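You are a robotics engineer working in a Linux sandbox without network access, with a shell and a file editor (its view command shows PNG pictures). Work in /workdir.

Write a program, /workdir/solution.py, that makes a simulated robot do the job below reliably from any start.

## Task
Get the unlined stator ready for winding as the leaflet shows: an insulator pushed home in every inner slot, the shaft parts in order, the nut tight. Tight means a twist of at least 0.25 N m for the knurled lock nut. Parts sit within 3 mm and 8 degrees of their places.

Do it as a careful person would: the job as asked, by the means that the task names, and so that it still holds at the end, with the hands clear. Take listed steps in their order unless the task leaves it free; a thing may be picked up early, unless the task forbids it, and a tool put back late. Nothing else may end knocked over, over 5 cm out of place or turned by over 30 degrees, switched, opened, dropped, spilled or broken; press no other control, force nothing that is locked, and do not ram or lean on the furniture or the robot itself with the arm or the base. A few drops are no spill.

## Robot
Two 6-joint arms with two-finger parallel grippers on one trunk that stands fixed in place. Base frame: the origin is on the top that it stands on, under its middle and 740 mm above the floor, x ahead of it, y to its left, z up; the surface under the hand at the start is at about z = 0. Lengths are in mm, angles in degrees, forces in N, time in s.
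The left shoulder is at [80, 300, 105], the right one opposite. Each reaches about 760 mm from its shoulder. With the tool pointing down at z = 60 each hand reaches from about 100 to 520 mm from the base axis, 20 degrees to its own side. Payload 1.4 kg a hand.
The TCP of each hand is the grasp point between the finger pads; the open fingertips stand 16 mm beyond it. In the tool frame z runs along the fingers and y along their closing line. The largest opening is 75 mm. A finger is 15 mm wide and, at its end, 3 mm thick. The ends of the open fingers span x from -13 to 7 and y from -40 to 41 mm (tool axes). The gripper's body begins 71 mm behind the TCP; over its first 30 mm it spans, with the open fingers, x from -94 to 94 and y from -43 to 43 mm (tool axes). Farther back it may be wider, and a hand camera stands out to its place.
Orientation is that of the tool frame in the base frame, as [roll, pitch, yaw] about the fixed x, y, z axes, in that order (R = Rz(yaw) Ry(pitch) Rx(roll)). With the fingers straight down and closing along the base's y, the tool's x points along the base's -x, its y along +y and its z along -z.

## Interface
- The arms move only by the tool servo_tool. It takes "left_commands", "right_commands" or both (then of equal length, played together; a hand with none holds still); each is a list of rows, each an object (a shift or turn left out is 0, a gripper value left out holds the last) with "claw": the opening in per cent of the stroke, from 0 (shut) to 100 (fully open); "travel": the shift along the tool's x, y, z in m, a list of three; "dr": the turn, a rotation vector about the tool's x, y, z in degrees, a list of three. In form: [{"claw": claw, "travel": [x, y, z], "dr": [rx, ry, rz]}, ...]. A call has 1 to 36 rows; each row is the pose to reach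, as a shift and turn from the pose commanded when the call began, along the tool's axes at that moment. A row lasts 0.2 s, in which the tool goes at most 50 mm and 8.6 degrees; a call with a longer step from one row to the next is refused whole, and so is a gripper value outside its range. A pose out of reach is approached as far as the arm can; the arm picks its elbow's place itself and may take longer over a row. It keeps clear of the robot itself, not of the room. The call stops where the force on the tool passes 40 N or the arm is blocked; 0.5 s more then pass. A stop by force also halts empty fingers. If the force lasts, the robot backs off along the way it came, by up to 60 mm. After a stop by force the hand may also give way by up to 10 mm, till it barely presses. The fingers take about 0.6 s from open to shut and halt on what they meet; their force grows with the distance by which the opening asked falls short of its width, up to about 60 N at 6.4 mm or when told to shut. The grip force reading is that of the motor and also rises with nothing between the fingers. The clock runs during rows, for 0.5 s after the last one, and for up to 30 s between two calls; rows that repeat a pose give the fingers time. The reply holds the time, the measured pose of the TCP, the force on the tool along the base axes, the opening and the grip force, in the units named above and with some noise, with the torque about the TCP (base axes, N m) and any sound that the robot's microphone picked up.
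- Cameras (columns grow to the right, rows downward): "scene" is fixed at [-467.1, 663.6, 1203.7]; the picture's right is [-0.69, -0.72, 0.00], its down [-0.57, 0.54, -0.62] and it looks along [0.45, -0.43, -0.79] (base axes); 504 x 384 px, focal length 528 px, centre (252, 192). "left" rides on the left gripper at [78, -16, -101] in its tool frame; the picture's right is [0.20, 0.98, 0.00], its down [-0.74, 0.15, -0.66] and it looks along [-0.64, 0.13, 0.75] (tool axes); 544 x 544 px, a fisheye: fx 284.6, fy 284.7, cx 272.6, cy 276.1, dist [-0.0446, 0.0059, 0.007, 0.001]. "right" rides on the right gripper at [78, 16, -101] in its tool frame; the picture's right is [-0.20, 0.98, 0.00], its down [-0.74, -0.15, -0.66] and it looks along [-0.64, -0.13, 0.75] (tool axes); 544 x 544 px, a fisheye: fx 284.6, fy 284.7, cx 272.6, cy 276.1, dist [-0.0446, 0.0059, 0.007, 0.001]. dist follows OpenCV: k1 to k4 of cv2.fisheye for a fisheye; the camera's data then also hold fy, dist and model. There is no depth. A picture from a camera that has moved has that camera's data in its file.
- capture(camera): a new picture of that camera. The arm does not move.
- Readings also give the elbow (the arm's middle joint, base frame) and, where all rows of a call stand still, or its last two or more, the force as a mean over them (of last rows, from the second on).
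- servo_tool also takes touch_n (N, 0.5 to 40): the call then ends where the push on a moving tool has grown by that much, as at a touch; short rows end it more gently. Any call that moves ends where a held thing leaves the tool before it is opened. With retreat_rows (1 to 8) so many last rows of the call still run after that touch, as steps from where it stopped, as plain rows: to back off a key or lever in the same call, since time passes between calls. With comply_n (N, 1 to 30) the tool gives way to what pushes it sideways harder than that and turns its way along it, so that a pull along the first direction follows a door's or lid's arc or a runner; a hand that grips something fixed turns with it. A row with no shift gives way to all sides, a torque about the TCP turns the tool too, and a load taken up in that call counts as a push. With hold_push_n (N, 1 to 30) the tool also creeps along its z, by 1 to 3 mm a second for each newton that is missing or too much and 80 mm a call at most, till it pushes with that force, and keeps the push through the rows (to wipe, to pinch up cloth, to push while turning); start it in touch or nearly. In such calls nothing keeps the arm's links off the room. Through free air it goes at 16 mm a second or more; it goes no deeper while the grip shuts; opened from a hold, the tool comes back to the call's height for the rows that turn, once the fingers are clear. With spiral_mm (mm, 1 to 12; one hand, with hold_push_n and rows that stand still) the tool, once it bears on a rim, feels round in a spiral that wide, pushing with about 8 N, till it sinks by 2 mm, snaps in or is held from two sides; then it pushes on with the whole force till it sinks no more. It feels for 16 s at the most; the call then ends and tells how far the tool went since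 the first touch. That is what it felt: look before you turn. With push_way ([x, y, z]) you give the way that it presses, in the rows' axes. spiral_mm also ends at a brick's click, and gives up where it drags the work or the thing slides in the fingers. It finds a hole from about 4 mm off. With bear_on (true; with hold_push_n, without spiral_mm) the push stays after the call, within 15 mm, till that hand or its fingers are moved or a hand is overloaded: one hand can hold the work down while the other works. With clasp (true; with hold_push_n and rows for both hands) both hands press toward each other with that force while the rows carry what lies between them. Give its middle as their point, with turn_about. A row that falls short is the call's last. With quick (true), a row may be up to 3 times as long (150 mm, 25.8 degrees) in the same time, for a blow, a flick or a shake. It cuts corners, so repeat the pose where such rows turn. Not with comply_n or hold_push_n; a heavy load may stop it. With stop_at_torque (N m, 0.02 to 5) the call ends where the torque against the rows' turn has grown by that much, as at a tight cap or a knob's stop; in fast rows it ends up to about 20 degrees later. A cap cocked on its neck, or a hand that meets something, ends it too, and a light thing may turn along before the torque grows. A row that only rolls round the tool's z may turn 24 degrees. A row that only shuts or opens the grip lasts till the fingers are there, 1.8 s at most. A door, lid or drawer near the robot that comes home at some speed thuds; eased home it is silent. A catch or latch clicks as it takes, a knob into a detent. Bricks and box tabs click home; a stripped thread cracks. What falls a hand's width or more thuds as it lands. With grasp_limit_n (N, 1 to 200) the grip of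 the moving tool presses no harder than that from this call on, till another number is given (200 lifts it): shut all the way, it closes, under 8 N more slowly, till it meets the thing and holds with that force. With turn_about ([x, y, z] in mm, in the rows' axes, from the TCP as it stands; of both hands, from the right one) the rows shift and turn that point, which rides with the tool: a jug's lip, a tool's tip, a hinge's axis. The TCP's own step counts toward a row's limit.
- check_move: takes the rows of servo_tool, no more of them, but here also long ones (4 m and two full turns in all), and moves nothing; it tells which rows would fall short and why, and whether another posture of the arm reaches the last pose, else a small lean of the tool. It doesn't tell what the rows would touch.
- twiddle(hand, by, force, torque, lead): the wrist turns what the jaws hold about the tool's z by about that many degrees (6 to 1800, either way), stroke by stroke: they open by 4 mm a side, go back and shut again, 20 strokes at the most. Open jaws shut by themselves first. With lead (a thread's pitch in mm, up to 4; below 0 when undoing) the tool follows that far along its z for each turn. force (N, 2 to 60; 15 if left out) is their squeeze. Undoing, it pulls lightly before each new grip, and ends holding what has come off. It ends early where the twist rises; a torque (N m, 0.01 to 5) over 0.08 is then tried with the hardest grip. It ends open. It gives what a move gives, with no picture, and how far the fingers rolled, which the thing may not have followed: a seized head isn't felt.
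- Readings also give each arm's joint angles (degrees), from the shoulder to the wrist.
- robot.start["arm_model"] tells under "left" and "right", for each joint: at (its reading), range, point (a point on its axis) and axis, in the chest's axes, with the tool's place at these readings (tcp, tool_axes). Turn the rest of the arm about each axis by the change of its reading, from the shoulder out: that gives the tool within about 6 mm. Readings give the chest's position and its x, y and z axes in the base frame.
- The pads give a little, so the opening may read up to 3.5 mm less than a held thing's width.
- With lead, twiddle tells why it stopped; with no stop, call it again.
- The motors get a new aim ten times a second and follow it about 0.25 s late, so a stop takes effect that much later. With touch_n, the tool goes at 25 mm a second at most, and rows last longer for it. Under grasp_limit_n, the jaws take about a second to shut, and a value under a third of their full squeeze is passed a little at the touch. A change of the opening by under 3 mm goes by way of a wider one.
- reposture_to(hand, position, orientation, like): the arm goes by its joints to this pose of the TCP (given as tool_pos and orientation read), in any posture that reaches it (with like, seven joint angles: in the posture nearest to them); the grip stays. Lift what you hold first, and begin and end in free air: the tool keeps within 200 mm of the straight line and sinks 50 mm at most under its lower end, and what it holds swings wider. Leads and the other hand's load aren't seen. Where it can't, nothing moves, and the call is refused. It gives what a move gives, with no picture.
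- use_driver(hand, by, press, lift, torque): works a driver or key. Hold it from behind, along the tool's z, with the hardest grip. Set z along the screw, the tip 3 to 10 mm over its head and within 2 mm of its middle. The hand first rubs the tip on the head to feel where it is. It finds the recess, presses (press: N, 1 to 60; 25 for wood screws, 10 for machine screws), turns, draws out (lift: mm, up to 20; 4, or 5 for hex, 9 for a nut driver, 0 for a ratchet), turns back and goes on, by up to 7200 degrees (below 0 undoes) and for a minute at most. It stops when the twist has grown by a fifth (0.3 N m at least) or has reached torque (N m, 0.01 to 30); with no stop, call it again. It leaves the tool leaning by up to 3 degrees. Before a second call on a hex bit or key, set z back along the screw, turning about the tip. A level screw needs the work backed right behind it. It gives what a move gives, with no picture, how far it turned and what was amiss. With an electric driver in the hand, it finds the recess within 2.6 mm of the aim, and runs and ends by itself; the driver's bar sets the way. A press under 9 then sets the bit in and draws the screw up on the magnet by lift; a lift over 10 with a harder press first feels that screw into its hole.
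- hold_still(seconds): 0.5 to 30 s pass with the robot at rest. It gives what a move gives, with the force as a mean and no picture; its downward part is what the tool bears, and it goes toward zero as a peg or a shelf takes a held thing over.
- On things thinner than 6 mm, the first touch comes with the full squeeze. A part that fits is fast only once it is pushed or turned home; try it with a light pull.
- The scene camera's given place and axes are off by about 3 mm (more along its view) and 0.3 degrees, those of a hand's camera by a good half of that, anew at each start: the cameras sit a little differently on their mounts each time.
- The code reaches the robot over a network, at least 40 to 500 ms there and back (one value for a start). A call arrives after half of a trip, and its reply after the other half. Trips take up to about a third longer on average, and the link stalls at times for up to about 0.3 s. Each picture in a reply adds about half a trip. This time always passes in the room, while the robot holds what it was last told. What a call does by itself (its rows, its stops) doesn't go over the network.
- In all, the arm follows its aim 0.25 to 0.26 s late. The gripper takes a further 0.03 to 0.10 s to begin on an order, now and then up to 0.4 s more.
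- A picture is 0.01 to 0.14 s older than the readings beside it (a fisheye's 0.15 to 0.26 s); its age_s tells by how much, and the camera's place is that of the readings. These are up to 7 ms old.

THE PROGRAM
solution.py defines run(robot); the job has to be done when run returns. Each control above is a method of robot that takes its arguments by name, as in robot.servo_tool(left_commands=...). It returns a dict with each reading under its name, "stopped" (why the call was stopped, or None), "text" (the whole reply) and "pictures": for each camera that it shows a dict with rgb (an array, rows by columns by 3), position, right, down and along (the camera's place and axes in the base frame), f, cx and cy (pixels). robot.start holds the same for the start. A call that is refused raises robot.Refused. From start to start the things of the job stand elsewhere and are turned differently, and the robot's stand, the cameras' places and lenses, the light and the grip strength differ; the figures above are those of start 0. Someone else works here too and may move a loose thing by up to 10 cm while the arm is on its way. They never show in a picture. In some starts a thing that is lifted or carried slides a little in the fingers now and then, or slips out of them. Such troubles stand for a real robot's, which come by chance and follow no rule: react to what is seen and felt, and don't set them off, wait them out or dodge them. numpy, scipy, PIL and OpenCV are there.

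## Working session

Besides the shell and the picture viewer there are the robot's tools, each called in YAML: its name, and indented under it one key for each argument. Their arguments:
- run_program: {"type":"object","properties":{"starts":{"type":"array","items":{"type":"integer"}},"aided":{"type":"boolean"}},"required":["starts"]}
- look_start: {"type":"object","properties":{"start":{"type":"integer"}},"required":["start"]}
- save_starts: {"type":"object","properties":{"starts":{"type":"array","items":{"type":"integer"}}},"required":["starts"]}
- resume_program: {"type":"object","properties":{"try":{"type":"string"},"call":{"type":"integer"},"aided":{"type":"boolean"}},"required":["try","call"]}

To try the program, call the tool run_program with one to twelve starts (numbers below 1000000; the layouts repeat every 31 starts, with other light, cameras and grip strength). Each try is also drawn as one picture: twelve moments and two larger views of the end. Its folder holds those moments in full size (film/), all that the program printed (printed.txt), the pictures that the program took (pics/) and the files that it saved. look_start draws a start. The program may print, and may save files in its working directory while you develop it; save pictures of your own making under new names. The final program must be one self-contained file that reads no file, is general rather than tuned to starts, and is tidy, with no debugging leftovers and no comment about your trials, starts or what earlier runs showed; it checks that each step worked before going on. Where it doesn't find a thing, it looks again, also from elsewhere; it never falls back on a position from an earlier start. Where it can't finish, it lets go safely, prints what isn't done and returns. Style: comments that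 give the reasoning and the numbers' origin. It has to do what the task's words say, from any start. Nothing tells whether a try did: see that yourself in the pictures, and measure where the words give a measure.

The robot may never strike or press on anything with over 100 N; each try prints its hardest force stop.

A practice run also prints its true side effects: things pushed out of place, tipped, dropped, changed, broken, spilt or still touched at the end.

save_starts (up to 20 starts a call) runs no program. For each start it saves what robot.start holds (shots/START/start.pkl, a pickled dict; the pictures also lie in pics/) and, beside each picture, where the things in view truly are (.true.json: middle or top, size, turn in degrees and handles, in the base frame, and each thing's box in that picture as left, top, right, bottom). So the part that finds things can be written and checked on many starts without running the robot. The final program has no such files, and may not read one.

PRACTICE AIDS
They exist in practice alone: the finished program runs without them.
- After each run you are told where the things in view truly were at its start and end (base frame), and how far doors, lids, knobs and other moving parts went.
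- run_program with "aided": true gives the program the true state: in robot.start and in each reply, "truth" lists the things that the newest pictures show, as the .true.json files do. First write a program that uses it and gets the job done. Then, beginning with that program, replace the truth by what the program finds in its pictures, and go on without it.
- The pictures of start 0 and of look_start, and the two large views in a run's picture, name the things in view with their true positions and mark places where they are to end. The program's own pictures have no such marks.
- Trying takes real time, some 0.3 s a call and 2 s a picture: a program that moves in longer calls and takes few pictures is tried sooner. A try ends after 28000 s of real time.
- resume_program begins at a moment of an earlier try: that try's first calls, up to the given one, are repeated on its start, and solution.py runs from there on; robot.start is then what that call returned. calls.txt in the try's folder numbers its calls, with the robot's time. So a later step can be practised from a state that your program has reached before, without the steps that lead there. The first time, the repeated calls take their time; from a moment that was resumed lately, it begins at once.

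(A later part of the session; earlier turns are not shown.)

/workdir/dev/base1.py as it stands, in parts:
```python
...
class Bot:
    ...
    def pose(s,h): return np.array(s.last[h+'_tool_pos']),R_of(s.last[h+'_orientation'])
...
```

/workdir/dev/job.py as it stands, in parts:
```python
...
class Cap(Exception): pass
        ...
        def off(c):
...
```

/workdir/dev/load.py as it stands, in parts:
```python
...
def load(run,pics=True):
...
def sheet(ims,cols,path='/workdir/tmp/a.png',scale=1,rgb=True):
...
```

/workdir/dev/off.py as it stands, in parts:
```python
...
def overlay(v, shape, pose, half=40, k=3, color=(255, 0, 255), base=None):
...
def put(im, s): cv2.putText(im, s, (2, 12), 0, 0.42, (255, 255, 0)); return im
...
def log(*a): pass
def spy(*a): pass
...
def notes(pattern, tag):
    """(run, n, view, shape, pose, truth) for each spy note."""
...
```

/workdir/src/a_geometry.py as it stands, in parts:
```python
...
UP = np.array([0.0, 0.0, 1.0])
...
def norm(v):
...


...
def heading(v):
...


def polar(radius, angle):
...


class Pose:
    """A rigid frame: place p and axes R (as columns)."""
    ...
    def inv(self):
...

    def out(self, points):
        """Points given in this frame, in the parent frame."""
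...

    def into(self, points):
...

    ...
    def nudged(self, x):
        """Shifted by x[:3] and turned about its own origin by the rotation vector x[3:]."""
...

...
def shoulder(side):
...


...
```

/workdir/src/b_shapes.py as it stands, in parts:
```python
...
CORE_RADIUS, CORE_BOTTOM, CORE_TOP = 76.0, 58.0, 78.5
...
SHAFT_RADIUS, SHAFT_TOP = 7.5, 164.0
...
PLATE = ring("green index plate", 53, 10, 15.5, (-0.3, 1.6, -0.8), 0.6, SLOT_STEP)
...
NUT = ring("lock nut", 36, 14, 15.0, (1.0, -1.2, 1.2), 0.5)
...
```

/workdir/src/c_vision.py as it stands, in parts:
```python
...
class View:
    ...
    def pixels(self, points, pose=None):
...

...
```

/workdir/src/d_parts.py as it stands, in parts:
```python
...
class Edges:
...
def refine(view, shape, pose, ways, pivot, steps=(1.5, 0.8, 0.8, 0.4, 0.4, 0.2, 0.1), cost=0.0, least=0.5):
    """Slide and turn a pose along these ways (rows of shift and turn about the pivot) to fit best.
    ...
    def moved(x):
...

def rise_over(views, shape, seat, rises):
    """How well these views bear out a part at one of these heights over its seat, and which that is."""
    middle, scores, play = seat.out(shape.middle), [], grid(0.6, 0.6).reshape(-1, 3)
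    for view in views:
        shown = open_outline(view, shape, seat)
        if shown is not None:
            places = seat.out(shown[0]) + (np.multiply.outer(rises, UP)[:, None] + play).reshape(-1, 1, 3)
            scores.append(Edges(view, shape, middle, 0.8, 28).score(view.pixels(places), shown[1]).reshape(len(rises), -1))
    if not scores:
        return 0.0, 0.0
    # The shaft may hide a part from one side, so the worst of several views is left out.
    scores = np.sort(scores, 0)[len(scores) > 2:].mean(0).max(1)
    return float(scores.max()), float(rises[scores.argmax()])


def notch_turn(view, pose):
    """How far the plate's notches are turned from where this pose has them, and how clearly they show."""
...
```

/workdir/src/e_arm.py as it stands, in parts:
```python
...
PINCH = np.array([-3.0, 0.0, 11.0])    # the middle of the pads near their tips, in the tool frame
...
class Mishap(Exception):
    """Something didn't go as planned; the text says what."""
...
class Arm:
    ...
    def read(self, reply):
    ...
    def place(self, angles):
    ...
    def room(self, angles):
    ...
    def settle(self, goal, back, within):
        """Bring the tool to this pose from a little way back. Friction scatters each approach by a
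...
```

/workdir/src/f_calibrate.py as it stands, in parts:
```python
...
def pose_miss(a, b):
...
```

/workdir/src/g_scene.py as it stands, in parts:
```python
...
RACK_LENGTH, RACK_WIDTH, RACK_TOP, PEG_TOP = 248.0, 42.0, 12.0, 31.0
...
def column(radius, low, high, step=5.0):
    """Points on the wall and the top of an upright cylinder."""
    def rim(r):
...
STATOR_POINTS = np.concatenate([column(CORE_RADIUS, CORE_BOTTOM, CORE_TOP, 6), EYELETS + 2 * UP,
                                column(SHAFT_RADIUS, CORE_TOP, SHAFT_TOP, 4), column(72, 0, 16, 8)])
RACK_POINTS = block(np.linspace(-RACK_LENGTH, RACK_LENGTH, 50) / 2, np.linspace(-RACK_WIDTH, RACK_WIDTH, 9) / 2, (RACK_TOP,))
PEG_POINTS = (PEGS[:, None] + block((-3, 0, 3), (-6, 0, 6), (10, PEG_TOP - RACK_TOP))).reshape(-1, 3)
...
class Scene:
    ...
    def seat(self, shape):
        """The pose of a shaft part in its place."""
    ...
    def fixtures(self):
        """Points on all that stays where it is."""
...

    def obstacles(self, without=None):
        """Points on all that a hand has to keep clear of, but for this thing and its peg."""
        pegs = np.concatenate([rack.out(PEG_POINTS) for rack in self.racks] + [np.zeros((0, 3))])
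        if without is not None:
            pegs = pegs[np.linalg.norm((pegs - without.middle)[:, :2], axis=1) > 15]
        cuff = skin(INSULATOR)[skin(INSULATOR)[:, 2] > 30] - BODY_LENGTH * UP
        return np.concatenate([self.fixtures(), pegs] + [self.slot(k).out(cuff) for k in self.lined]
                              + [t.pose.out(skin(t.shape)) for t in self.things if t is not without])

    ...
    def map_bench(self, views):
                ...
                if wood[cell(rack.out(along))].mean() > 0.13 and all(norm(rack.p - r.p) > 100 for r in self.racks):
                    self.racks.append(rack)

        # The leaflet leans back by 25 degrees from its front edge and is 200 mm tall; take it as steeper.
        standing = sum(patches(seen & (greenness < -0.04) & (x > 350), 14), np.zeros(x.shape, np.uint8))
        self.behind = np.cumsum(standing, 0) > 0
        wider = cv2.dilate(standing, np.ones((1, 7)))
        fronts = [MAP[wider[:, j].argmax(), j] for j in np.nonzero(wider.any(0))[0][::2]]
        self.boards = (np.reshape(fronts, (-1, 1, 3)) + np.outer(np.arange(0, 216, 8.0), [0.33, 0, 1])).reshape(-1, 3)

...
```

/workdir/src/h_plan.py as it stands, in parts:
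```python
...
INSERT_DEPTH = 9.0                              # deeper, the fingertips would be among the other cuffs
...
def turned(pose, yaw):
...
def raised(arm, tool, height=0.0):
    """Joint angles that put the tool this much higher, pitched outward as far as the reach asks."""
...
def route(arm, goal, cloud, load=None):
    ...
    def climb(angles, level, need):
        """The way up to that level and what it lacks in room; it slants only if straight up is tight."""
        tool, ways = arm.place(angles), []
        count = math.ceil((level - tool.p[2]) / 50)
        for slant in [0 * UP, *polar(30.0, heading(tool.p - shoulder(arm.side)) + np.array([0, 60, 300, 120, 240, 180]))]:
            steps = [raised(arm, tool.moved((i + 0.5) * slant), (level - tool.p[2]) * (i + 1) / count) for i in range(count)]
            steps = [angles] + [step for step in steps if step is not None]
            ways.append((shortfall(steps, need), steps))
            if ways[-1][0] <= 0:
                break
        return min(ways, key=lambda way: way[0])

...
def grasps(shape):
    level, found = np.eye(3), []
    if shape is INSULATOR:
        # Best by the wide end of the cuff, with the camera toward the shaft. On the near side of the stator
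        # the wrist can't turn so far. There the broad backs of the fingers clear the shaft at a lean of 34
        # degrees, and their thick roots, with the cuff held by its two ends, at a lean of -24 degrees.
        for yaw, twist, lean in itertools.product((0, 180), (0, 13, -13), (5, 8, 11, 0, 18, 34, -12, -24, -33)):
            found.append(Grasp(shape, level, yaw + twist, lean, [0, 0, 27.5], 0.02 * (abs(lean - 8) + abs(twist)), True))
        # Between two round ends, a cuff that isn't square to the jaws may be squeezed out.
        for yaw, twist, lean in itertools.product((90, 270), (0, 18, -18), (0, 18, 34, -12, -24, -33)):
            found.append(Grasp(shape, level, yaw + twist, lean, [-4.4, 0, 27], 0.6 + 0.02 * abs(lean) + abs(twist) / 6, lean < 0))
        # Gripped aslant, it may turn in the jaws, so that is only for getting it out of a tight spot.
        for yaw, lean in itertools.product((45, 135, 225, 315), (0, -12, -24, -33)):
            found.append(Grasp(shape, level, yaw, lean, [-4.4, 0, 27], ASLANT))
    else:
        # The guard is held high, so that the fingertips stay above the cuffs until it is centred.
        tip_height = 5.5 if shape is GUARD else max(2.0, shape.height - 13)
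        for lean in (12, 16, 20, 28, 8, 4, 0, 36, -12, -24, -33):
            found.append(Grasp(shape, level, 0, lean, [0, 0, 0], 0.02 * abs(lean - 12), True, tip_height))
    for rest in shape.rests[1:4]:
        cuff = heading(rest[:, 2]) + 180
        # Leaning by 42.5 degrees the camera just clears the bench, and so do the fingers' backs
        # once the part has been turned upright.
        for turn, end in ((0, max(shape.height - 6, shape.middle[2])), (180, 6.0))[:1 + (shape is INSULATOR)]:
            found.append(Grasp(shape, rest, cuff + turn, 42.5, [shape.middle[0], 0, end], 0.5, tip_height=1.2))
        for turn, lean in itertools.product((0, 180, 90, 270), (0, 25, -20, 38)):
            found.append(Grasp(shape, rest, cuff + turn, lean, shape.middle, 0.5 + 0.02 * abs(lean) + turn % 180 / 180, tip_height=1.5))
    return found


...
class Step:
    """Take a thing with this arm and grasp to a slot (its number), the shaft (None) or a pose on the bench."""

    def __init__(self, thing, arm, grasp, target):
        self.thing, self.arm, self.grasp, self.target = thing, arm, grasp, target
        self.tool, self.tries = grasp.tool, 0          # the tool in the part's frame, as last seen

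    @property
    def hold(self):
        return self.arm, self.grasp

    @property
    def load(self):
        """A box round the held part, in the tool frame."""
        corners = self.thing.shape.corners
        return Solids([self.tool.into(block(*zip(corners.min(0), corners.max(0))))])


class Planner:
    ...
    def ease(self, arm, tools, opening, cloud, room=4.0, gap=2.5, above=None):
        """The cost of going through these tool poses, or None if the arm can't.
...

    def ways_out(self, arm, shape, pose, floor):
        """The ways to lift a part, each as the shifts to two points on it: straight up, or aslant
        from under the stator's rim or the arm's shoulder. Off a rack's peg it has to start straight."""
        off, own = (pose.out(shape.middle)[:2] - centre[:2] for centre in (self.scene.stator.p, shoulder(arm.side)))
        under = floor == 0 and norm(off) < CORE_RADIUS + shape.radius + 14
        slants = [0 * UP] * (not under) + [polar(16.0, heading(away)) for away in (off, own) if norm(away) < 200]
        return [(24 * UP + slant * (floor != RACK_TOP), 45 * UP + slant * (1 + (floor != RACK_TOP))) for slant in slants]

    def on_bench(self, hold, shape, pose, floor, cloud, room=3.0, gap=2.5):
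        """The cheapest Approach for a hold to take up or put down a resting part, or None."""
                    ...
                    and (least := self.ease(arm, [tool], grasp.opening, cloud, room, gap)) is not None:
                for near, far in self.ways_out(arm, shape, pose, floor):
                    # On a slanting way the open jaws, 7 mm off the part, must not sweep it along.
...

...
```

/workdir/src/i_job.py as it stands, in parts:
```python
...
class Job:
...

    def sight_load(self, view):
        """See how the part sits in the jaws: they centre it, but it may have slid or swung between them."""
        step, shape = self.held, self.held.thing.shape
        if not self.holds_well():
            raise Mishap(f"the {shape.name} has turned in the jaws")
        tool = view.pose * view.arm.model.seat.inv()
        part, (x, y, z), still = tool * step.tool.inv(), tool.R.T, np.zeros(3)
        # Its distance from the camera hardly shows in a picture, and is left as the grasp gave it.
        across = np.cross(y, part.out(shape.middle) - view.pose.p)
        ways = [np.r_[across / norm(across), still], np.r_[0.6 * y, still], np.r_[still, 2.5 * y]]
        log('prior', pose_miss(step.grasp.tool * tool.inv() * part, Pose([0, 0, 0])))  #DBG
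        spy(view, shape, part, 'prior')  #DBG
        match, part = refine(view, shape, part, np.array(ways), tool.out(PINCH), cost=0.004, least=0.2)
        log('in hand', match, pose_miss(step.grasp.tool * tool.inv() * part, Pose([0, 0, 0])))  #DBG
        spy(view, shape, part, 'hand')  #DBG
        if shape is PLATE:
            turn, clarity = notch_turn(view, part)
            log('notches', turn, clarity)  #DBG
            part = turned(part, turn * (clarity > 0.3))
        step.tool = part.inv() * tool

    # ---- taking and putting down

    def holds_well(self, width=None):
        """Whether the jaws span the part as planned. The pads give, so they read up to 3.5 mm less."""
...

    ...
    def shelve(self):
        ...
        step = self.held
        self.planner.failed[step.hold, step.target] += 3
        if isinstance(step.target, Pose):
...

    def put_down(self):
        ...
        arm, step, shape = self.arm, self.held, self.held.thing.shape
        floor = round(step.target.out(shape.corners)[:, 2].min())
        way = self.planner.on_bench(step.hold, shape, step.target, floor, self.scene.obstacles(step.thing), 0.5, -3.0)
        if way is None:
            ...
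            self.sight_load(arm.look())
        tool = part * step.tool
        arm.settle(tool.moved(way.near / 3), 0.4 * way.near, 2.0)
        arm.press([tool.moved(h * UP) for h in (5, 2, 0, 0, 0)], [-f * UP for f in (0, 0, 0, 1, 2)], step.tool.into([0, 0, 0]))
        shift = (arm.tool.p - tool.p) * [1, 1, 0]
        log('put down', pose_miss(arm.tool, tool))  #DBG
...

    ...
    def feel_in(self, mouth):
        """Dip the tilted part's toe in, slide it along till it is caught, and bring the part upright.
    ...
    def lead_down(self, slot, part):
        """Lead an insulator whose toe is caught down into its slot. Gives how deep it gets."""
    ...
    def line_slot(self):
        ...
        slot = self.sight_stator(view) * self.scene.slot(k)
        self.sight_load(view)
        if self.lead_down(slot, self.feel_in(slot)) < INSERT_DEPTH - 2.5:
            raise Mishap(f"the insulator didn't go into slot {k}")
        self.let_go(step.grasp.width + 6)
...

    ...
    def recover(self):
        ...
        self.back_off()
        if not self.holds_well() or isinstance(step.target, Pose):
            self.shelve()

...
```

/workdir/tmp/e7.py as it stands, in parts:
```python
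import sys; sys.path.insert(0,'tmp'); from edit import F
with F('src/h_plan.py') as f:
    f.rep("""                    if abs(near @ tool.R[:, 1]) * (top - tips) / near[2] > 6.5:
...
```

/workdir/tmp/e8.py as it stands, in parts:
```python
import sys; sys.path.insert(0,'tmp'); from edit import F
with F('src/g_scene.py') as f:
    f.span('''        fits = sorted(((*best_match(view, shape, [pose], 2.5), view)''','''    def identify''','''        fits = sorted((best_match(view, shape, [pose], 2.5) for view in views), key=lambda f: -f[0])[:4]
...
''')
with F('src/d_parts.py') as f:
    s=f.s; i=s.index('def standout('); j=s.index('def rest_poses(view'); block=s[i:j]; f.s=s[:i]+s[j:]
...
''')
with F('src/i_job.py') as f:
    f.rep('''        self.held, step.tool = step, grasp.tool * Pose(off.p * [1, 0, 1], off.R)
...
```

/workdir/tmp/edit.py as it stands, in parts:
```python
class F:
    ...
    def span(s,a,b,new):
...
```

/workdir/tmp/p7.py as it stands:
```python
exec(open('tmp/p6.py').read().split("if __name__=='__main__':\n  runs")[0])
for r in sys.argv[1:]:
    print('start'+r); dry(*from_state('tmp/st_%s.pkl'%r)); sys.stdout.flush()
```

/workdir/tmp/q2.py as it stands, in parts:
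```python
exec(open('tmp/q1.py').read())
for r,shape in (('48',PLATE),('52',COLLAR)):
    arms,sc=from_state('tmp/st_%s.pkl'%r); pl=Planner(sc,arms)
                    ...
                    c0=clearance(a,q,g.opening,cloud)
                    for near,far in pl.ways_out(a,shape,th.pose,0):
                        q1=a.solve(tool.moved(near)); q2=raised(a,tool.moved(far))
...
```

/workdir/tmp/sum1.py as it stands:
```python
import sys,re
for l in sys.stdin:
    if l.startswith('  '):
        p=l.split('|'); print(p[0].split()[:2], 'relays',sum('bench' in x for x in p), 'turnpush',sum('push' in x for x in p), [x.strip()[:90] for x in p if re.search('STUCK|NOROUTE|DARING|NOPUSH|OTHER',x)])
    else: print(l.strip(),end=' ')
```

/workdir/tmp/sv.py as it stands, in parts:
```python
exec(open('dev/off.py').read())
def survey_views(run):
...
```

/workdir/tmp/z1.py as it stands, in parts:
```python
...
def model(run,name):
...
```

```bash
cd /workdir && sed -i "s/(('48',PLATE),('52',COLLAR))/(('47',GUARD),)/" tmp/q2.py && python3 tmp/q2.py | sed 's/np.float64//g' | grep -v '\[\]' | cut -c1-200; python3 - <<'EOF'
import cv2,glob,numpy as np
exec(open('dev/load.py').read())
L=load('runs/027_start47'); ims=[e['reply']['pictures'][e['args']['camera']]['rgb'] for e in L if e['call']=='capture' and e['n'] in (89,13,118)]
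m=cv2.imread('tmp/b47.png')[:,:,::-1]
sheet([i[:400] for i in ims]+[m[:,200:744]],2)
EOF
```

```text
47 [312.04 -52.45   6.  ] [235.59 -59.33   0.  ] goals [('left', '0/16', (2.8)), ('left', '0/20', (1.4)), ('left', '0/28', (1.3)), ('left', '0/36', (1.2)), ('left', '0/24', (2.4)), ('left', '0/33', (1
  left 0/12 [(-9.2, -9.2, -59, [16.0, 1.0, 24.0], (14.5)), (-9.8, -9.8, 24, [16.0, 1.0, 24.0], (5.2)), (-9.9, -9.9, 36, [16.0, 1.0, 24.0], (8.2))]
  left 0/16 [(-9.8, -9.8, 24, [16.0, 1.0, 24.0], (5.2)), (-10.0, -10.0, -48, [16.0, 1.0, 24.0], (12.8)), (-10.0, -10.0, -59, [16.0, 1.0, 24.0], (14.5))]
  left 0/20 [(-9.5, -9.5, -72, [16.0, 1.0, 24.0], (15.6)), (-9.9, -9.9, -132, [16.0, 1.0, 24.0], (10.9)), (-9.9, -9.9, -144, [16.0, 1.0, 24.0], (8.2))]
  left 0/28 [(-9.8, -9.8, -72, [16.0, 1.0, 24.0], (15.6)), (-9.8, -9.8, -132, [16.0, 1.0, 24.0], (10.9)), (-9.9, -9.9, -108, [16.0, 1.0, 24.0], (14.7))]
  left 0/8 [(-9.2, -9.2, 24, [16.0, 1.0, 24.0], (5.2)), (-9.8, -9.8, -59, [16.0, 1.0, 24.0], (14.5)), (-9.9, -9.9, 36, [16.0, 1.0, 24.0], (8.2))]
  left 0/4 [(-8.8, -8.8, 24, [16.0, 1.0, 24.0], (5.2)), (-9.0, -9.0, -23, [16.0, 1.0, 24.0], (7.8)), (-9.3, -9.3, 48, [16.0, 1.0, 24.0], (10.9))]
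  left 0/0 [(-6.1, -6.1, 12, [16.0, 1.0, 24.0], (1.9)), (-8.3, -8.3, 24, [16.0, 1.0, 24.0], (5.2)), (-8.4, -8.4, -23, [16.0, 1.0, 24.0], (7.8))]
  left 0/36 [(-9.3, -9.3, -132, [16.0, 1.0, 24.0], (10.9)), (-9.4, -9.4, -108, [16.0, 1.0, 24.0], (14.7)), (-10.0, -10.0, -96, [16.0, 1.0, 24.0], (15.7))]
  left 0/12 [(-4.9, -0.3, 12, [16.0, 1.0, 24.0], (1.9)), (-7.8, -3.4, 24, [16.0, 1.0, 24.0], (5.2)), (-9.0, -9.0, 36, [16.0, 1.0, 24.0], (8.2))]
  left 0/24 [(-9.0, -9.0, 48, [16.0, 1.0, 24.0], (10.9)), (-10.1, -10.1, 59, [16.0, 1.0, 24.0], (13.1)), (-11.7, -4.5, 36, [16.0, 1.0, 24.0], (8.2))]
  left 0/33 [(-9.3, -2.6, 48, [16.0, 1.0, 24.0], (10.9)), (-9.5, -9.5, 59, [16.0, 1.0, 24.0], (13.1)), (-15.1, -7.7, 36, [16.0, 1.0, 24.0], (8.2))]
  right 0/12 [(-9.2, -9.2, -59, [16.0, 1.0, 24.0], (14.5)), (-9.3, -9.3, 132, [16.0, 1.0, 24.0], (12.8)), (-9.9, -9.9, 36, [16.0, 1.0, 24.0], (8.2))]
  right 0/16 [(-10.0, -10.0, 132, [16.0, 1.0, 24.0], (12.8)), (-10.0, -10.0, -48, [16.0, 1.0, 24.0], (12.8)), (-10.0, -10.0, -59, [16.0, 1.0, 24.0], (14.5))]
  right 0/20 [(-9.7, -9.7, 119, [16.0, 1.0, 24.0], (14.5)), (-10.0, -10.0, 132, [16.0, 1.0, 24.0], (12.8)), (-10.0, -10.0, -48, [16.0, 1.0, 24.0], (12.8))]
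  right 0/28 [(-9.6, -9.6, 84, [16.0, 1.0, 24.0], (15.7)), (-10.0, -10.0, 96, [16.0, 1.0, 24.0], (16.0)), (-10.0, -10.0, -23, [16.0, 1.0, 24.0], (7.8))]
  right 0/8 [(-9.3, -9.3, -12, [16.0, 1.0, 24.0], (4.7)), (-9.8, -9.8, -59, [16.0, 1.0, 24.0], (14.5)), (-9.9, -9.9, 36, [16.0, 1.0, 24.0], (8.2))]
  right 0/4 [(-9.0, -9.0, -23, [16.0, 1.0, 24.0], (7.8)), (-9.3, -9.3, 48, [16.0, 1.0, 24.0], (10.9)), (-9.3, -9.3, -12, [16.0, 1.0, 24.0], (4.7))]
  right 0/0 [(-6.1, -6.1, 0, [16.0, 1.0, 24.0], (1.4)), (-8.4, -8.4, -23, [16.0, 1.0, 24.0], (7.8)), (-8.5, -8.5, 72, [16.0, 1.0, 24.0], (14.7))]
  right 0/36 [(-10.1, -10.1, 119, [16.0, 1.0, 24.0], (14.5)), (-10.5, -10.5, 108, [16.0, 1.0, 24.0], (15.6)), (-11.0, -11.0, 96, [16.0, 1.0, 24.0], (16.0))]
  right 0/12 [(-5.8, -3.1, -12, [16.0, 1.0, 24.0], (4.7)), (-7.5, 0.4, 0, [16.0, 1.0, 24.0], (1.4)), (-8.4, -8.4, -23, [16.0, 1.0, 24.0], (7.8))]
  right 0/24 [(-9.3, -9.3, -72, [16.0, 1.0, 24.0], (15.6)), (-10.5, -10.5, -59, [16.0, 1.0, 24.0], (14.5)), (-12.6, -9.2, -48, [16.0, 1.0, 24.0], (12.8))]
  right 0/33 [(-9.1, -7.7, -72, [16.0, 1.0, 24.0], (15.6)), (-10.9, -10.9, -59, [16.0, 1.0, 24.0], (14.5)), (-16.6, -10.0, -48, [16.0, 1.0, 24.0], (12.8))]
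```

View /workdir/tmp/a.png

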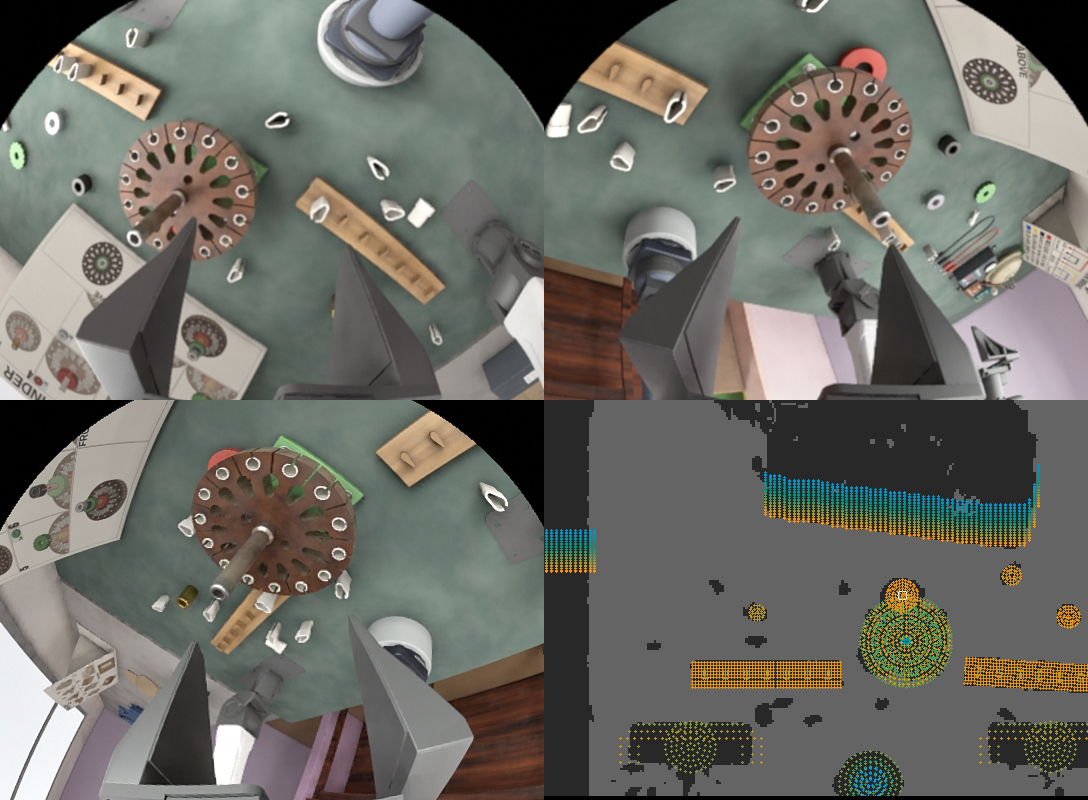

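```bash
cd /workdir && cat > tmp/e9.py <<'EOF'
import sys; sys.path.insert(0,'tmp'); from edit import F
with F('src/g_scene.py') as f:
    f.rep('''column(SHAFT_RADIUS, CORE_TOP, SHAFT_TOP, 4), column(72, 0, 16, 8)])''','''column(SHAFT_RADIUS, CORE_TOP, SHAFT_TOP, 4), column(50, 0, 16, 8)])
FOOT_CORNERS = column(72, 0, 16, 8)    # the stator's square foot may be turned any way''')
    f.span('''    def obstacles(self, without=None):''','''        cuff = skin''','''    def obstacles(self, without=None):
        """Points on all that a hand has to keep clear of, but for this thing and what can't be where it is."""
        pegs = np.concatenate([rack.out(PEG_POINTS) for rack in self.racks] + [np.zeros((0, 3))])
        foot = self.stator.out(FOOT_CORNERS)
        if without is not None:
            pegs, foot = (points[np.linalg.norm((points - without.middle)[:, :2], axis=1) > reach]
                          for points, reach in ((pegs, 15), (foot, without.shape.radius + 20)))
''')
    f.rep("[self.fixtures(), pegs]","[self.fixtures(), pegs, foot]")
    f.rep("[0.33, 0, 1]","[0.4, 0, 1]")
with F('src/h_plan.py') as f:
    f.span('''    def ways_out(self''','''    def on_bench''','''    def ways_out(self, arm, tool, floor):
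        """The ways to lift a part, each as the shifts to two points on it: straight up, along the fingers,
        or aslant from under the stator's rim or the arm's shoulder.

        At the first point the tallest part is still under that rim. Off a rack's peg it has to go straight.
        """
        aways = [(tool.p - centre)[:2] for centre in (self.scene.stator.p, shoulder(arm.side))]
        ways = [UP, tool.R[:, 2] / tool.R[2, 2]] + [UP + polar(0.7, heading(away)) for away in aways if norm(away) < 200]
        return [(24 * UP if floor == RACK_TOP else 22 * way, 45 * way) for way in ways]

''')
    f.rep("self.ways_out(arm, shape, pose, floor)","self.ways_out(arm, tool, floor)")
    f.rep("for lean in (12, 16, 20, 28, 8, 4, 0, 36, -12, -24, -33):","for lean in (12, 16, 20, 28, 8, 4, 0, 36, -6, -12, -18, -24, -33):")
    f.span('''        """The way up to that level and what it lacks''','''            steps = [angles] + [step''','''        """The way up to that level and what it lacks in room. If straight up is tight, it steps aside or slants."""
        tool, ways = arm.place(angles), []
        count = math.ceil((level - tool.p[2]) / 50)
        asides = polar(1.0, heading(tool.p - shoulder(arm.side)) + np.array([0, 60, 300, 120, 240, 180, 30, 330, 90, 270, 150, 210]))
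        for first, slant in [(0 * UP, 0 * UP)] + [(0 * UP, 30 * way) for way in asides[:6]] + [(60 * way, 0 * UP) for way in asides]:
            steps = [raised(arm, tool.moved(first * part)) for part in (0.5, 1) if first.any() and count > 0] \\
                + [raised(arm, tool.moved(first + (i + 0.5) * slant), (level - tool.p[2]) * (i + 1) / count) for i in range(count)]
''')
EOF
python3 tmp/e9.py; sed -i 's/pl.ways_out(a,shape,th.pose,0)/pl.ways_out(a,tool,0)/; s/\[:11\]/[:13]/' tmp/q2.py;  python3 tmp/q2.py | sed 's/np.float64//g' | grep -v '\[\]' | grep -v '\[(-[0-9][0-9.]*, .*xx' | cut -c1-150 | awk '{ if ($3 !~ /\(-[5-9]|\(-1[0-9]/) print }'; export OMP_NUM_THREADS=1; (python3 tmp/p7.py 48 47  > tmp/d0.txt 2>&1 & python3 tmp/p7.py 52 56 > tmp/d1.txt 2>&1; wait); cat tmp/d0.txt tmp/d1.txt | python3 tmp/sum1.py
```

```text
47 [312.04 -52.45   6.  ] [235.59 -59.33   0.  ] goals [('left', '0/16', (2.8)), ('left', '0/20', (1.4)), ('left', '0/28', (1.3)), ('left', '0/36', (1
  left 0/6 [(-1.5, -1.5, 12, [2.0, 0.0, 22.0], (0.0)), (-1.5, -1.5, 12, [0.0, 0.0, 22.0], (0.0)), (-3.5, -1.5, 12, [15.0, 1.0, 22.0], (1.9))]
  left 0/12 [(0.9, 0.9, 12, [5.0, 1.0, 22.0], (0.0)), (-1.5, 0.9, 12, [0.0, 0.0, 22.0], (0.0)), (-3.4, -3.4, 24, [4.0, 2.0, 22.0], (0.0))]
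  left 0/18 [(-2.7, -2.7, 24, [7.0, 3.0, 22.0], (0.0)), (-3.1, -3.1, 12, [0.0, 0.0, 22.0], (0.0)), (-3.2, -3.1, 12, [7.0, 1.0, 22.0], (0.0))]
  left 0/24 [(-4.5, -4.5, 36, [8.0, 6.0, 22.0], (0.0)), (-6.3, -4.5, 36, [0.0, 0.0, 22.0], (0.0)), (-6.5, -6.5, 24, [0.0, 0.0, 22.0], (0.0))]
  left 0/33 [(-2.9, -2.6, 48, [10.0, 11.0, 22.0], (0.0)), (-6.1, -2.6, 48, [0.0, 0.0, 22.0], (0.0)), (-7.7, -7.7, 36, [0.0, 0.0, 22.0], (0.0))]
  right 0/6 [(-0.4, -0.4, 0, [15.0, 1.0, 22.0], (1.4)), (-0.4, -0.4, 0, [2.0, -0.0, 22.0], (0.0)), (-2.6, -0.4, 0, [0.0, 0.0, 22.0], (0.0))]
  right 0/12 [(0.4, 0.4, 0, [5.0, -0.0, 22.0], (0.0)), (-1.9, 0.4, 0, [0.0, 0.0, 22.0], (0.0)), (-3.1, -3.1, -12, [5.0, -1.0, 22.0], (0.0))]
  right 0/18 [(0.4, 0.5, -12, [7.0, -1.0, 22.0], (0.0)), (-2.1, -2.1, 0, [7.0, -0.0, 22.0], (0.0)), (-2.1, -2.1, 0, [0.0, 0.0, 22.0], (0.0))]
start48 ['67s', '21'] relays 2 turnpush 4 []
start47 ['82s', '23'] relays 4 turnpush 2 ['rR0/-18>shaft[1] c3.8 DARING']
start52 ['65s', '23'] relays 4 turnpush 4 ['bR0/-24>shaft[2] c3.8 DARING']
start56 ['61s', '22'] relays 3 turnpush 6 ['iL-90/0>bench(162,-11,lying) c3.3 DARING']
```

```bash
cd /workdir && sed -n 3,16p runs/027_start50/printed.txt; python3 - <<'EOF'
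import re,glob,numpy as np,collections
np.set_printoptions(precision=2,suppress=True)
D=collections.defaultdict(list)
num=lambda s:np.array([float(x) for x in re.findall(r'-?\d+\.?\d*',s)])
for f in sorted(glob.glob('runs/027*/printed.txt')):
    cur=None
    for l in open(f):
        m=re.match(r'STEP.* insulator .* up \w+ yaw (-?\d+) lean (\d+) -> (\d+)$',l)
        if l.startswith('STEP'): cur=dict(lean=int(m[2]),yaw=int(m[1])) if m else None
        if cur is None: continue
        for k in ('prior','in hand','upright'):
            if ' %s '%k in l and k not in cur: cur[k]=num(l.split(k)[1])
        if 'upright' in cur and 'done' not in cur:
            cur['done']=1; D[cur['lean'],abs(cur['yaw'])%180>45 and abs(cur['yaw'])%180<135].append(np.r_[cur['prior'][:3],cur['in hand'][1:4]-cur['prior'][:3],cur['in hand'][0],cur['upright'][2]])
for k in sorted(D): a=np.array(D[k]); print(k,len(a),'mean',a.mean(0),'sd',a.std(0))
EOF
```

```text
STEP n=120 t=112 insulator [390.1 342.   16. ] up left yaw 0 lean 0 -> 8
    123 match 0.82
    123 close look True [-0.3 -0.7  0.   0.   0.   2.6]
    125 settle 1.01 [ 0.2  0.2 -0.2 -0.   0.1  0. ] [0. 0. 0. 0. 0. 0.]
    126 width 13.9 14.8
    132 lock 14 [0.5 0.3 0.4]
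    135 lock 13 [ 0.1 -0.1  0.3]
    135 prior [-0.1  0.  -0.7  0.  -0.1 -0.1]
    135 in hand 0.63 [-0.1 -0.1 -1.3  0.  -2.3 -0.1]
    137 settle 1.81 [-0.1  0.2 -0.4  0.1 -0.1 -0.3] [ 0.  0. -0. -0.  0.  0.]
    138 settle 0.55 [-0.  -0.4  0.3 -0.3  0.1  0.2] [-0.   0.1 -0.3  0.1 -0.1 -0.2]
    139 upright [-0.6  1.2 -6.3 -0.3  0.2 -0.1]
    140 down [ 0.1  1.4 -9.4 -0.1  0.  -0.2]
    144 pushed [ 0.7 -1.8 -1.1] 0.06 left -1.13
(0, False) 20 mean [ 0.25 -0.01 -0.14  0.23  0.24 -0.32  0.67 -5.89] sd [0.72 0.14 0.78 0.94 0.33 0.48 0.1  1.04]
(5, False) 32 mean [ 0.1   0.02 -0.18  0.82  0.12 -0.09  0.6  -5.35] sd [0.72 0.13 0.65 1.12 0.45 0.46 0.13 1.24]
(10, False) 12 mean [-0.13  0.02 -0.15  0.67  0.2  -0.12  0.56 -4.78] sd [0.98 0.13 0.68 0.99 0.2  0.61 0.07 1.06]
(12, False) 28 mean [ 0.14  0.01  0.02  0.17  0.06 -0.13  0.71 -6.2 ] sd [0.83 0.22 0.7  0.83 0.36 0.3  0.08 1.35]
(24, False) 20 mean [ 0.49  0.02 -0.38 -0.06 -0.03 -0.07  0.69 -5.83] sd [0.7  0.12 0.85 0.75 0.25 0.13 0.08 2.1 ]
(24, True) 7 mean [ 0.31 -0.37  0.26 -0.89  0.24 -0.13  0.68 -6.86] sd [0.22 0.7  0.53 0.31 1.08 0.18 0.11 1.66]
(33, False) 1 mean [ 0.3   0.2   1.4  -1.5  -1.1   0.    0.71 -5.9 ] sd [0. 0. 0. 0. 0. 0. 0. 0.]
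(33, True) 16 mean [ 0.16 -0.24 -0.09 -0.71  0.39 -0.06  0.81 -6.46] sd [0.34 0.95 0.45 0.41 1.62 0.08 0.09 2.52]
(34, False) 28 mean [ 0.08 -0.01  0.08 -0.04  0.1  -0.05  0.59 -4.77] sd [0.85 0.14 0.87 0.49 0.4  0.47 0.1  1.71]
```

```bash
cd /workdir && python3 - <<'EOF'
import re,glob,numpy as np,collections
np.set_printoptions(precision=2,suppress=True,linewidth=200)
D=collections.defaultdict(list)
num=lambda s:np.array([float(x) for x in re.findall(r'-?\d+\.?\d*',s)])
for f in sorted(glob.glob('runs/027*/printed.txt'))+sorted(glob.glob('runs/02[456]*/printed.txt')):
    for l in open(f):
        m=re.match(r'STEP n=\d+ t=\d+ (\w+ ?\w*) .*\] (up|lying) \w+ yaw (-?\d+) lean (\d+) -> (.)',l)
        if m: key=(m[1][:5],m[2],'bench' if m[5]=='(' else 'fit')
        if ' in hand ' in l:
            v=num(l.split('in hand')[1]); D[key].append((v[0],np.linalg.norm(v[1:4]),np.linalg.norm(v[4:7]),f[5:8]+f.split('start')[1][:2].strip('/')+':'+l.split()[0]))
for k in sorted(D):
    a=np.array([d[:3] for d in D[k]]); print(k,len(a),'match',np.percentile(a[:,0],[0,5,25,50]),'shift',np.percentile(a[:,1],[50,95,100]),'turn',np.percentile(a[:,2],[50,95,100]))
    print('    ',[(float(d[0]),round(float(d[1]),1),round(float(d[2])),d[3]) for d in sorted(D[k])[:12] if d[0]<0.45])
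EOF
```

```text
('black', 'up', 'fit') 8 match [0.64 0.65 0.69 0.72] shift [1.06 2.7  3.22] turn [1.34 1.91 1.91]
     []
('brass', 'up', 'fit') 9 match [0.82 0.83 0.85 0.88] shift [1.51 1.88 1.91] turn [1.01 1.78 1.86]
     []
('green', 'up', 'bench') 2 match [0.53 0.53 0.53 0.54] shift [1.11 1.21 1.22] turn [1.25 2.03 2.12]
     []
('green', 'up', 'fit') 9 match [0.53 0.53 0.54 0.56] shift [1.24 2.07 2.24] turn [0.64 2.88 3.8 ]
     []
('insul', 'lying', 'bench') 33 match [0.33 0.42 0.49 0.72] shift [1.31 2.95 3.16] turn [2.4  5.06 5.61]
     [(0.33, 0.5, 4, '02752:461'), (0.4, 1.2, 2, '02745:432'), (0.43, 0.9, 2, '02740:690')]
('insul', 'up', 'bench') 20 match [0.21 0.31 0.45 0.53] shift [1.38 2.02 2.08] turn [1.43 2.98 4.44]
     [(0.21, 1.5, 1, '02760:608'), (0.32, 2.0, 1, '02750:557'), (0.37, 1.2, 1, '0243:367'), (0.43, 0.9, 3, '02756:483'), (0.44, 1.5, 1, '02738:405')]
('insul', 'up', 'fit') 310 match [0.22 0.44 0.57 0.66] shift [ 1.36  3.33 10.74] turn [ 1.29  3.72 10.4 ]
     [(0.22, 4.7, 6, '02753:555'), (0.27, 1.4, 1, '02760:505'), (0.27, 2.1, 3, '02753:542'), (0.3, 1.0, 0, '02753:407'), (0.33, 10.7, 10, '02753:572'), (0.34, 2.1, 2, '02750:263'), (0.39, 0.6, 1, '0240:156'), (0.39, 0.7, 1, '0240:255'), (0.4, 0.7, 0, '0243:109'), (0.41, 0.7, 2, '02738:604'), (0.41, 1.5, 5, '02738:576'), (0.41, 3.6, 3, '02760:319')]
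('lock ', 'up', 'fit') 13 match [0.4  0.41 0.46 0.51] shift [1.78 6.14 6.16] turn [0.64 4.62 4.8 ]
     [(0.4, 0.6, 0, '0246:571'), (0.42, 5.6, 4, '02750:724'), (0.42, 6.1, 4, '02750:755')]
('red h', 'up', 'fit') 9 match [0.61 0.65 0.71 0.73] shift [1.1  2.1  2.44] turn [1.6  3.1  3.63]
     []
```

```bash
cd /workdir && cat > tmp/ih.py <<'EOF'
exec(open('dev/off.py').read())
ims=[]
want={'53':(407,542,555,572),'60':(505,608,319),'50':(263,557,724,755),'38':(604,576),'52':(461,),'45':(432,)}
for r,ns in want.items():
  for run,n,view,shape,part,tr in notes('027_start'+r,'prior'):
    if n not in ns: continue
    t0=time.time()
    tool=view.pose*view.arm.model.seat.inv(); x,y,z=tool.R.T; still=np.zeros(3); pinch=tool.out(PINCH)
    across=np.cross(y,part.out(shape.middle)-view.pose.p)
    ways=np.array([np.r_[across/norm(across),still],np.r_[0.6*y,still],np.r_[still,2.5*y]])
    m,p=refine(view,shape,part,ways,pinch,cost=0.004,least=0.2)
    res=[]
    for dz,dx,sw in itertools.product((-10,-5,0,5,10),(-6,0,6),(-24,-12,0,12,24)):
        q=Pose(pinch).nudged(np.r_[dz*z+dx*x,sw*y])*Pose(-pinch)*part
        res.append((*refine(view,shape,q,ways,pinch,cost=0.004,least=0.2),(dz,dx,sw)))
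    res.sort(key=lambda r:-r[0]); b=res[0]
    print(r,n,shape.name[:5],'%.2f'%m,'->',[(round(k[0],2),k[2]) for k in res[:3]],'best',pose_miss(part.inv()*b[1],Pose([0,0,0])).round(1),'truth',None if tr is None else (part.R.T@(tr['centre']-part.out(shape.middle))).round(1),'%.1fs'%(time.time()-t0))
    u=np.round(view.pixels(part.out(shape.middle)))
    ims.append(np.vstack([put(overlay(view,shape,p,55,2,base=u),'%s:%d %.2f'%(r,n,m)),put(overlay(view,shape,b[1],55,2,base=u),'%.2f'%b[0])]))
sheet(ims,8)
EOF
python3 tmp/ih.py
```

```text
53 407 insul 0.31 -> [(0.62, (-10, 0, 12)), (0.62, (-10, -6, 12)), (0.61, (-5, -6, 0))] best [ 10.9  -1.1  12.2  -0.1 -13.7  -0. ] truth None 1.3s
53 542 insul 0.27 -> [(0.45, (-10, -6, 24)), (0.42, (-10, -6, 12)), (0.34, (0, 6, 0))] best [-3.   1.8 14.9  0.  22.5 -0. ] truth [-1.6 -0.7 -0. ] 0.9s
53 555 insul 0.22 -> [(0.42, (-10, -6, 24)), (0.39, (-10, -6, 12)), (0.38, (-5, -6, 24))] best [-6.8  1.  12.5  0.  21.7 -0. ] truth [-8.6 -1.7  7.3] 1.3s
53 572 insul 0.34 -> [(0.51, (-10, 6, 24)), (0.51, (-10, 6, 12)), (0.48, (-10, 0, 24))] best [-17.9  -1.4  13.7   0.   25.   -0. ] truth [-7.2 -1.5  7.3] 1.7s
60 319 insul 0.42 -> [(0.44, (-5, 0, 24)), (0.43, (-5, 0, 12)), (0.42, (0, 0, 0))] best [ 14.9   1.8   5.6   0.  -23.5  -0. ] truth [-3.5  0.8 -0.3] 1.2s
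60 505 insul 0.29 -> [(0.31, (-10, 6, 0)), (0.3, (5, 0, 12)), (0.3, (-5, 6, -12))] best [-6.  -0.8  9.4 -0.  -2.  -0. ] truth [1.2 1.4 0.5] 0.9s
60 608 insul 0.20 -> [(0.25, (0, -6, 12)), (0.24, (-10, 6, 0)), (0.23, (-10, -6, 12))] best [ -1.6   2.   -1.4   2.9 -12.7   0. ] truth [-2.4 -0.1  0.7] 1.1s
50 263 insul 0.27 -> [(0.43, (-5, 6, -12)), (0.42, (-10, 6, -12)), (0.42, (-10, 6, 0))] best [-3.5  1.   5.8 -0.  -4.   0. ] truth [-1.4  0.2  1.9] 1.4s
50 557 insul 0.32 -> [(0.34, (-5, 6, 0)), (0.33, (0, 0, -12)), (0.33, (-5, 0, 0))] best [ 2.1  1.   6.5 -0.7  2.9  0. ] truth [-0.8 -1.9  0.1] 1.0s
50 724 lock  0.42 -> [(0.59, (5, -6, -12)), (0.59, (10, -6, 0)), (0.59, (10, -6, -12))] best [ 7.1  0.4 -4.1  0.  -1.5  0. ] truth None 2.1s
50 755 lock  0.42 -> [(0.62, (5, -6, -12)), (0.6, (10, -6, -12)), (0.44, (5, 0, -12))] best [ 8.4  0.7 -2.5  0.  -3.7  0. ] truth None 2.0s
38 576 insul 0.40 -> [(0.47, (-10, 6, -12)), (0.43, (-10, 6, -24)), (0.42, (0, 6, -12))] best [ -1.5  -1.8   9.7  -0.1 -12.   -0. ] truth [-1.6 -1.7  1.1] 1.3s
38 604 insul 0.41 -> [(0.45, (-5, 6, 0)), (0.44, (-10, 6, -24)), (0.43, (-10, 6, -12))] best [-6.8 -0.2  5.5  0.   3.2  0. ] truth [-1.3 -0.5  1.9] 1.3s
52 461 insul 0.31 -> [(0.44, (10, 0, 24)), (0.44, (0, 6, 24)), (0.44, (-10, 6, 24))] best [ 16.9  -1.6   0.7  -0.  -25.   -0.1] truth [-1.   0.5  1.9] 1.3s
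45 432 insul 0.41 -> [(0.41, (-5, 6, -24)), (0.41, (5, -6, 0)), (0.41, (0, 0, 0))] best [ -0.1   1.4  -2.  -20.5   5.5   0. ] truth [-0.5  0.1 -0. ] 1.4s
```

View /workdir/tmp/a.png

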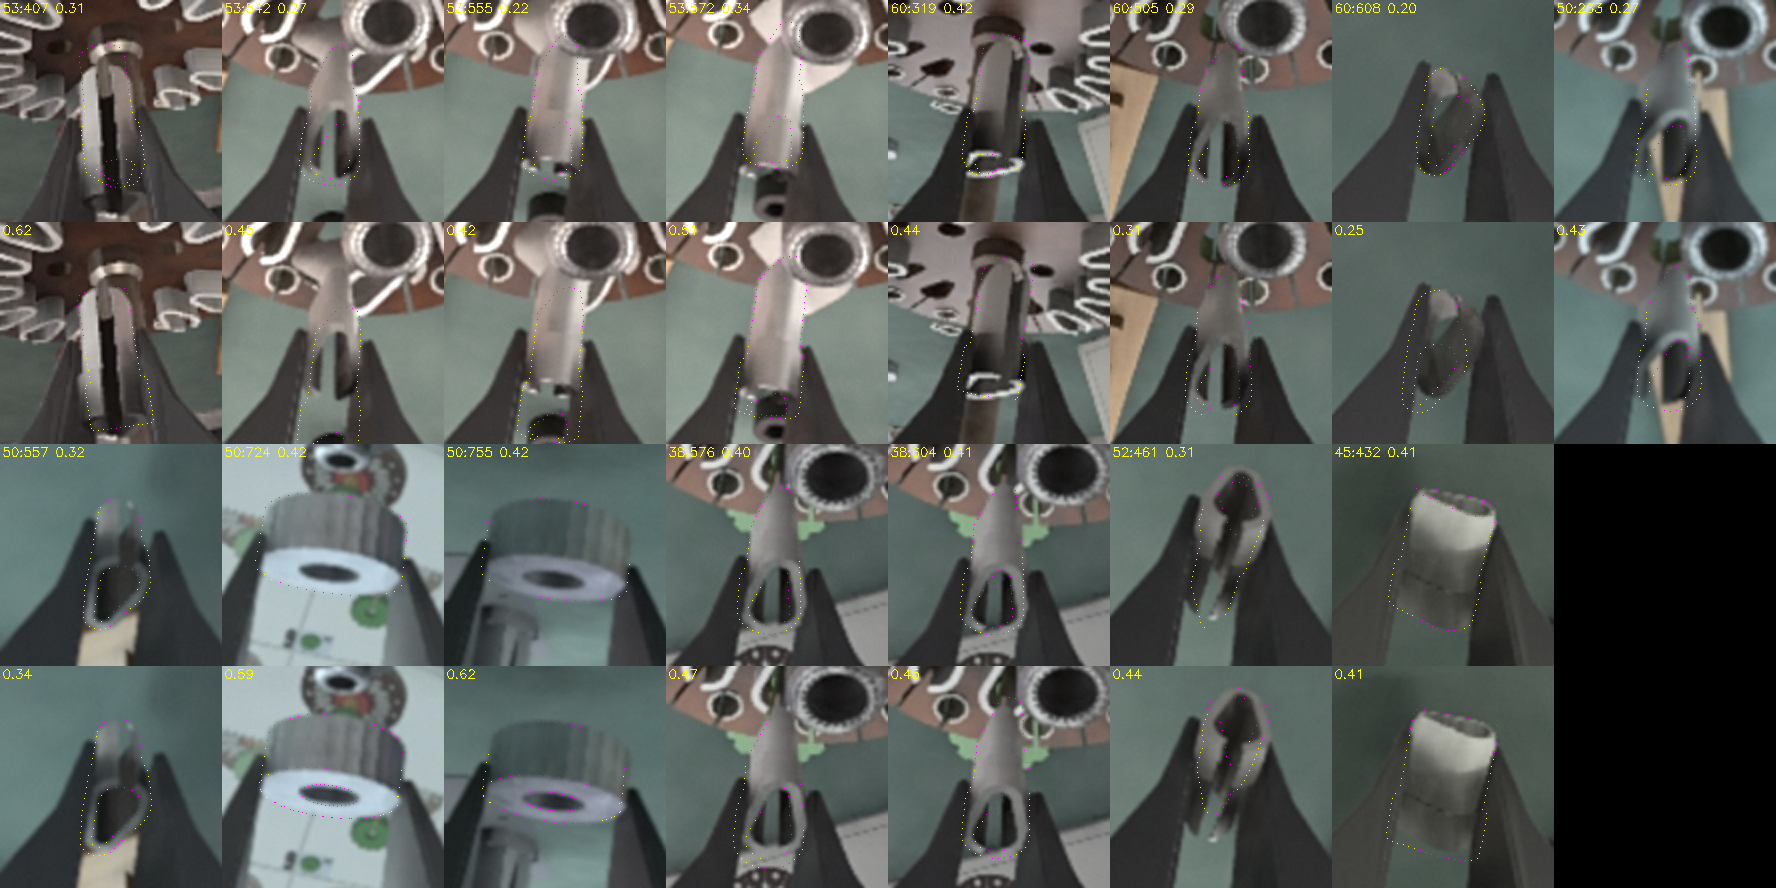

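```bash
cd /workdir && cat > tmp/e10.py <<'EOF'
import sys; sys.path.insert(0,'tmp'); from edit import F
with F('src/d_parts.py') as f:
    f.rep('''def rise_over(''','''def fit_in_jaws(view, shape, part, tool, pinch):
    """Refine the pose of a held part. The jaws centre it, but it may have slid or swung between them."""
    (x, y, z), still = tool.R.T, np.zeros(3)
    # Its distance from the camera hardly shows in a picture, and is left as the grasp gave it.
    across = np.cross(y, part.out(shape.middle) - view.pose.p)
    ways = np.array([np.r_[across / norm(across), still], np.r_[0.6 * y, still], np.r_[still, 2.5 * y]])

    def fit(ahead, aside, swing):
        start = Pose(pinch).nudged(np.r_[ahead * z + aside * x, swing * y]) * Pose(-pinch) * part
        return refine(view, shape, start, ways, pinch, cost=0.004, least=0.2)

    match, seen = fit(0, 0, 0)
    if match < 0.5:
        # In the hand's shadow a part matches badly even where it is, so another pose has to be far better.
        others = itertools.starmap(fit, itertools.product((-10, -5, 0, 5, 10), (-6, 0, 6), (-24, -12, 0, 12, 24)))
        _, seen = max([(max(0.5, match + 0.15), seen), *others], key=lambda f: f[0])
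    log('in hand', match, pose_miss(part.inv() * seen, Pose([0, 0, 0])))  #DBG
    return seen


def rise_over(''')
with F('src/h_plan.py') as f:
    f.rep('''    @property
    def load(self):''','''    @property
    def slid(self):
        """Whether the part sits in the jaws too differently from what was planned to be fitted."""
        middles, axes = zip(*((tool.into(self.thing.shape.middle), tool.R[2]) for tool in (self.tool, self.grasp.tool)))
        return norm(np.subtract(*middles)) > 6.5 or np.dot(*axes) < math.cos(math.radians(10))

    @property
    def load(self):''')
with F('src/i_job.py') as f:
    f.span('''    def sight_load(self, view):''','''    # ---- taking and putting down''','''    def sight_load(self, view):
        """See how the part sits in the jaws."""
        step, shape = self.held, self.held.thing.shape
        tool = view.pose * view.arm.model.seat.inv()
        spy(view, shape, tool * step.tool.inv(), 'prior')  #DBG
        part = fit_in_jaws(view, shape, tool * step.tool.inv(), tool, tool.out(PINCH))
        spy(view, shape, part, 'hand')  #DBG
        if shape is PLATE:
            turn, clarity = notch_turn(view, part)
            log('notches', turn, clarity)  #DBG
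            part = turned(part, turn * (clarity > 0.3))
        step.tool = part.inv() * tool

    def check_load(self, view):
        """Make sure that the part is still held so that it can be fitted."""
        if self.holds_well():
            self.sight_load(view)
        if not self.holds_well() or self.held.slid:
            raise Mishap(f"the {self.held.thing.shape.name} has moved in the jaws")

''')
    f.rep('''        self.sight_load(view)
        if self.lead_down(slot, self.feel_in(slot)) < INSERT_DEPTH - 2.5:
''','''        self.check_load(view)
        depth = self.lead_down(slot, self.feel_in(slot))
        if depth < INSERT_DEPTH - 2.5:
            # Stuck on the face, it shows by how much it sits higher in the jaws; the hand gives by 1 mm.
            if 1 < depth < 4.5:
                step.tool = step.tool.moved(-min(depth - 1, 2.5) * UP)
''')
    f.rep('''        self.sight_load(view)
        if shape is NUT:''','''        self.check_load(view)
        if shape is NUT:''')
    f.rep('''        tool = part * step.tool
        arm.settle(tool.moved(way.near / 3)''','''        tool = part * step.tool
        if self.planner.ease(arm, [tool, tool.moved(way.near)], step.grasp.opening, cloud, 0.5, -3.0) is None:
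            tool = way.tool
        arm.settle(tool.moved(way.near / 3)''')
    f.rep('''        floor = round(step.target.out(shape.corners)[:, 2].min())
        way = self.planner.on_bench(step.hold, shape, step.target, floor, self.scene.obstacles(step.thing), 0.5, -3.0)''','''        floor, cloud = round(step.target.out(shape.corners)[:, 2].min()), self.scene.obstacles(step.thing)
        way = self.planner.on_bench(step.hold, shape, step.target, floor, cloud, 0.5, -3.0)''')
    f.rep("self.planner.failed[step.hold, step.target] += 3","self.planner.failed[step.hold, step.target] += step.tries")
    f.rep("if not self.holds_well() or isinstance(step.target, Pose):","if not self.holds_well() or step.slid or isinstance(step.target, Pose):")
EOF
python3 tmp/e10.py; cat > tmp/st1.py <<'EOF'
exec(open('dev/off.py').read())
rows=[]
for r,ns in (('53',(430,623,731)),('56',(511,581))):
    for run,n,view,shape,pose,tr in notes('027_start'+r,'inspect'):
        if n in ns:
            c=pose.p; u=view.pixels(c); rows.append(put(cv2.resize(cv2.getRectSubPix(view.rgb,(220,220),tuple(map(float,u))),None,fx=1.6,fy=1.6,interpolation=cv2.INTER_CUBIC),'%s %d'%(r,n)))
print(len(rows)); sheet([rows[i] for j in range(3) for i in range(j,len(rows),3)],5)
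EOF
python3 tmp/st1.py
```

```text
15
```

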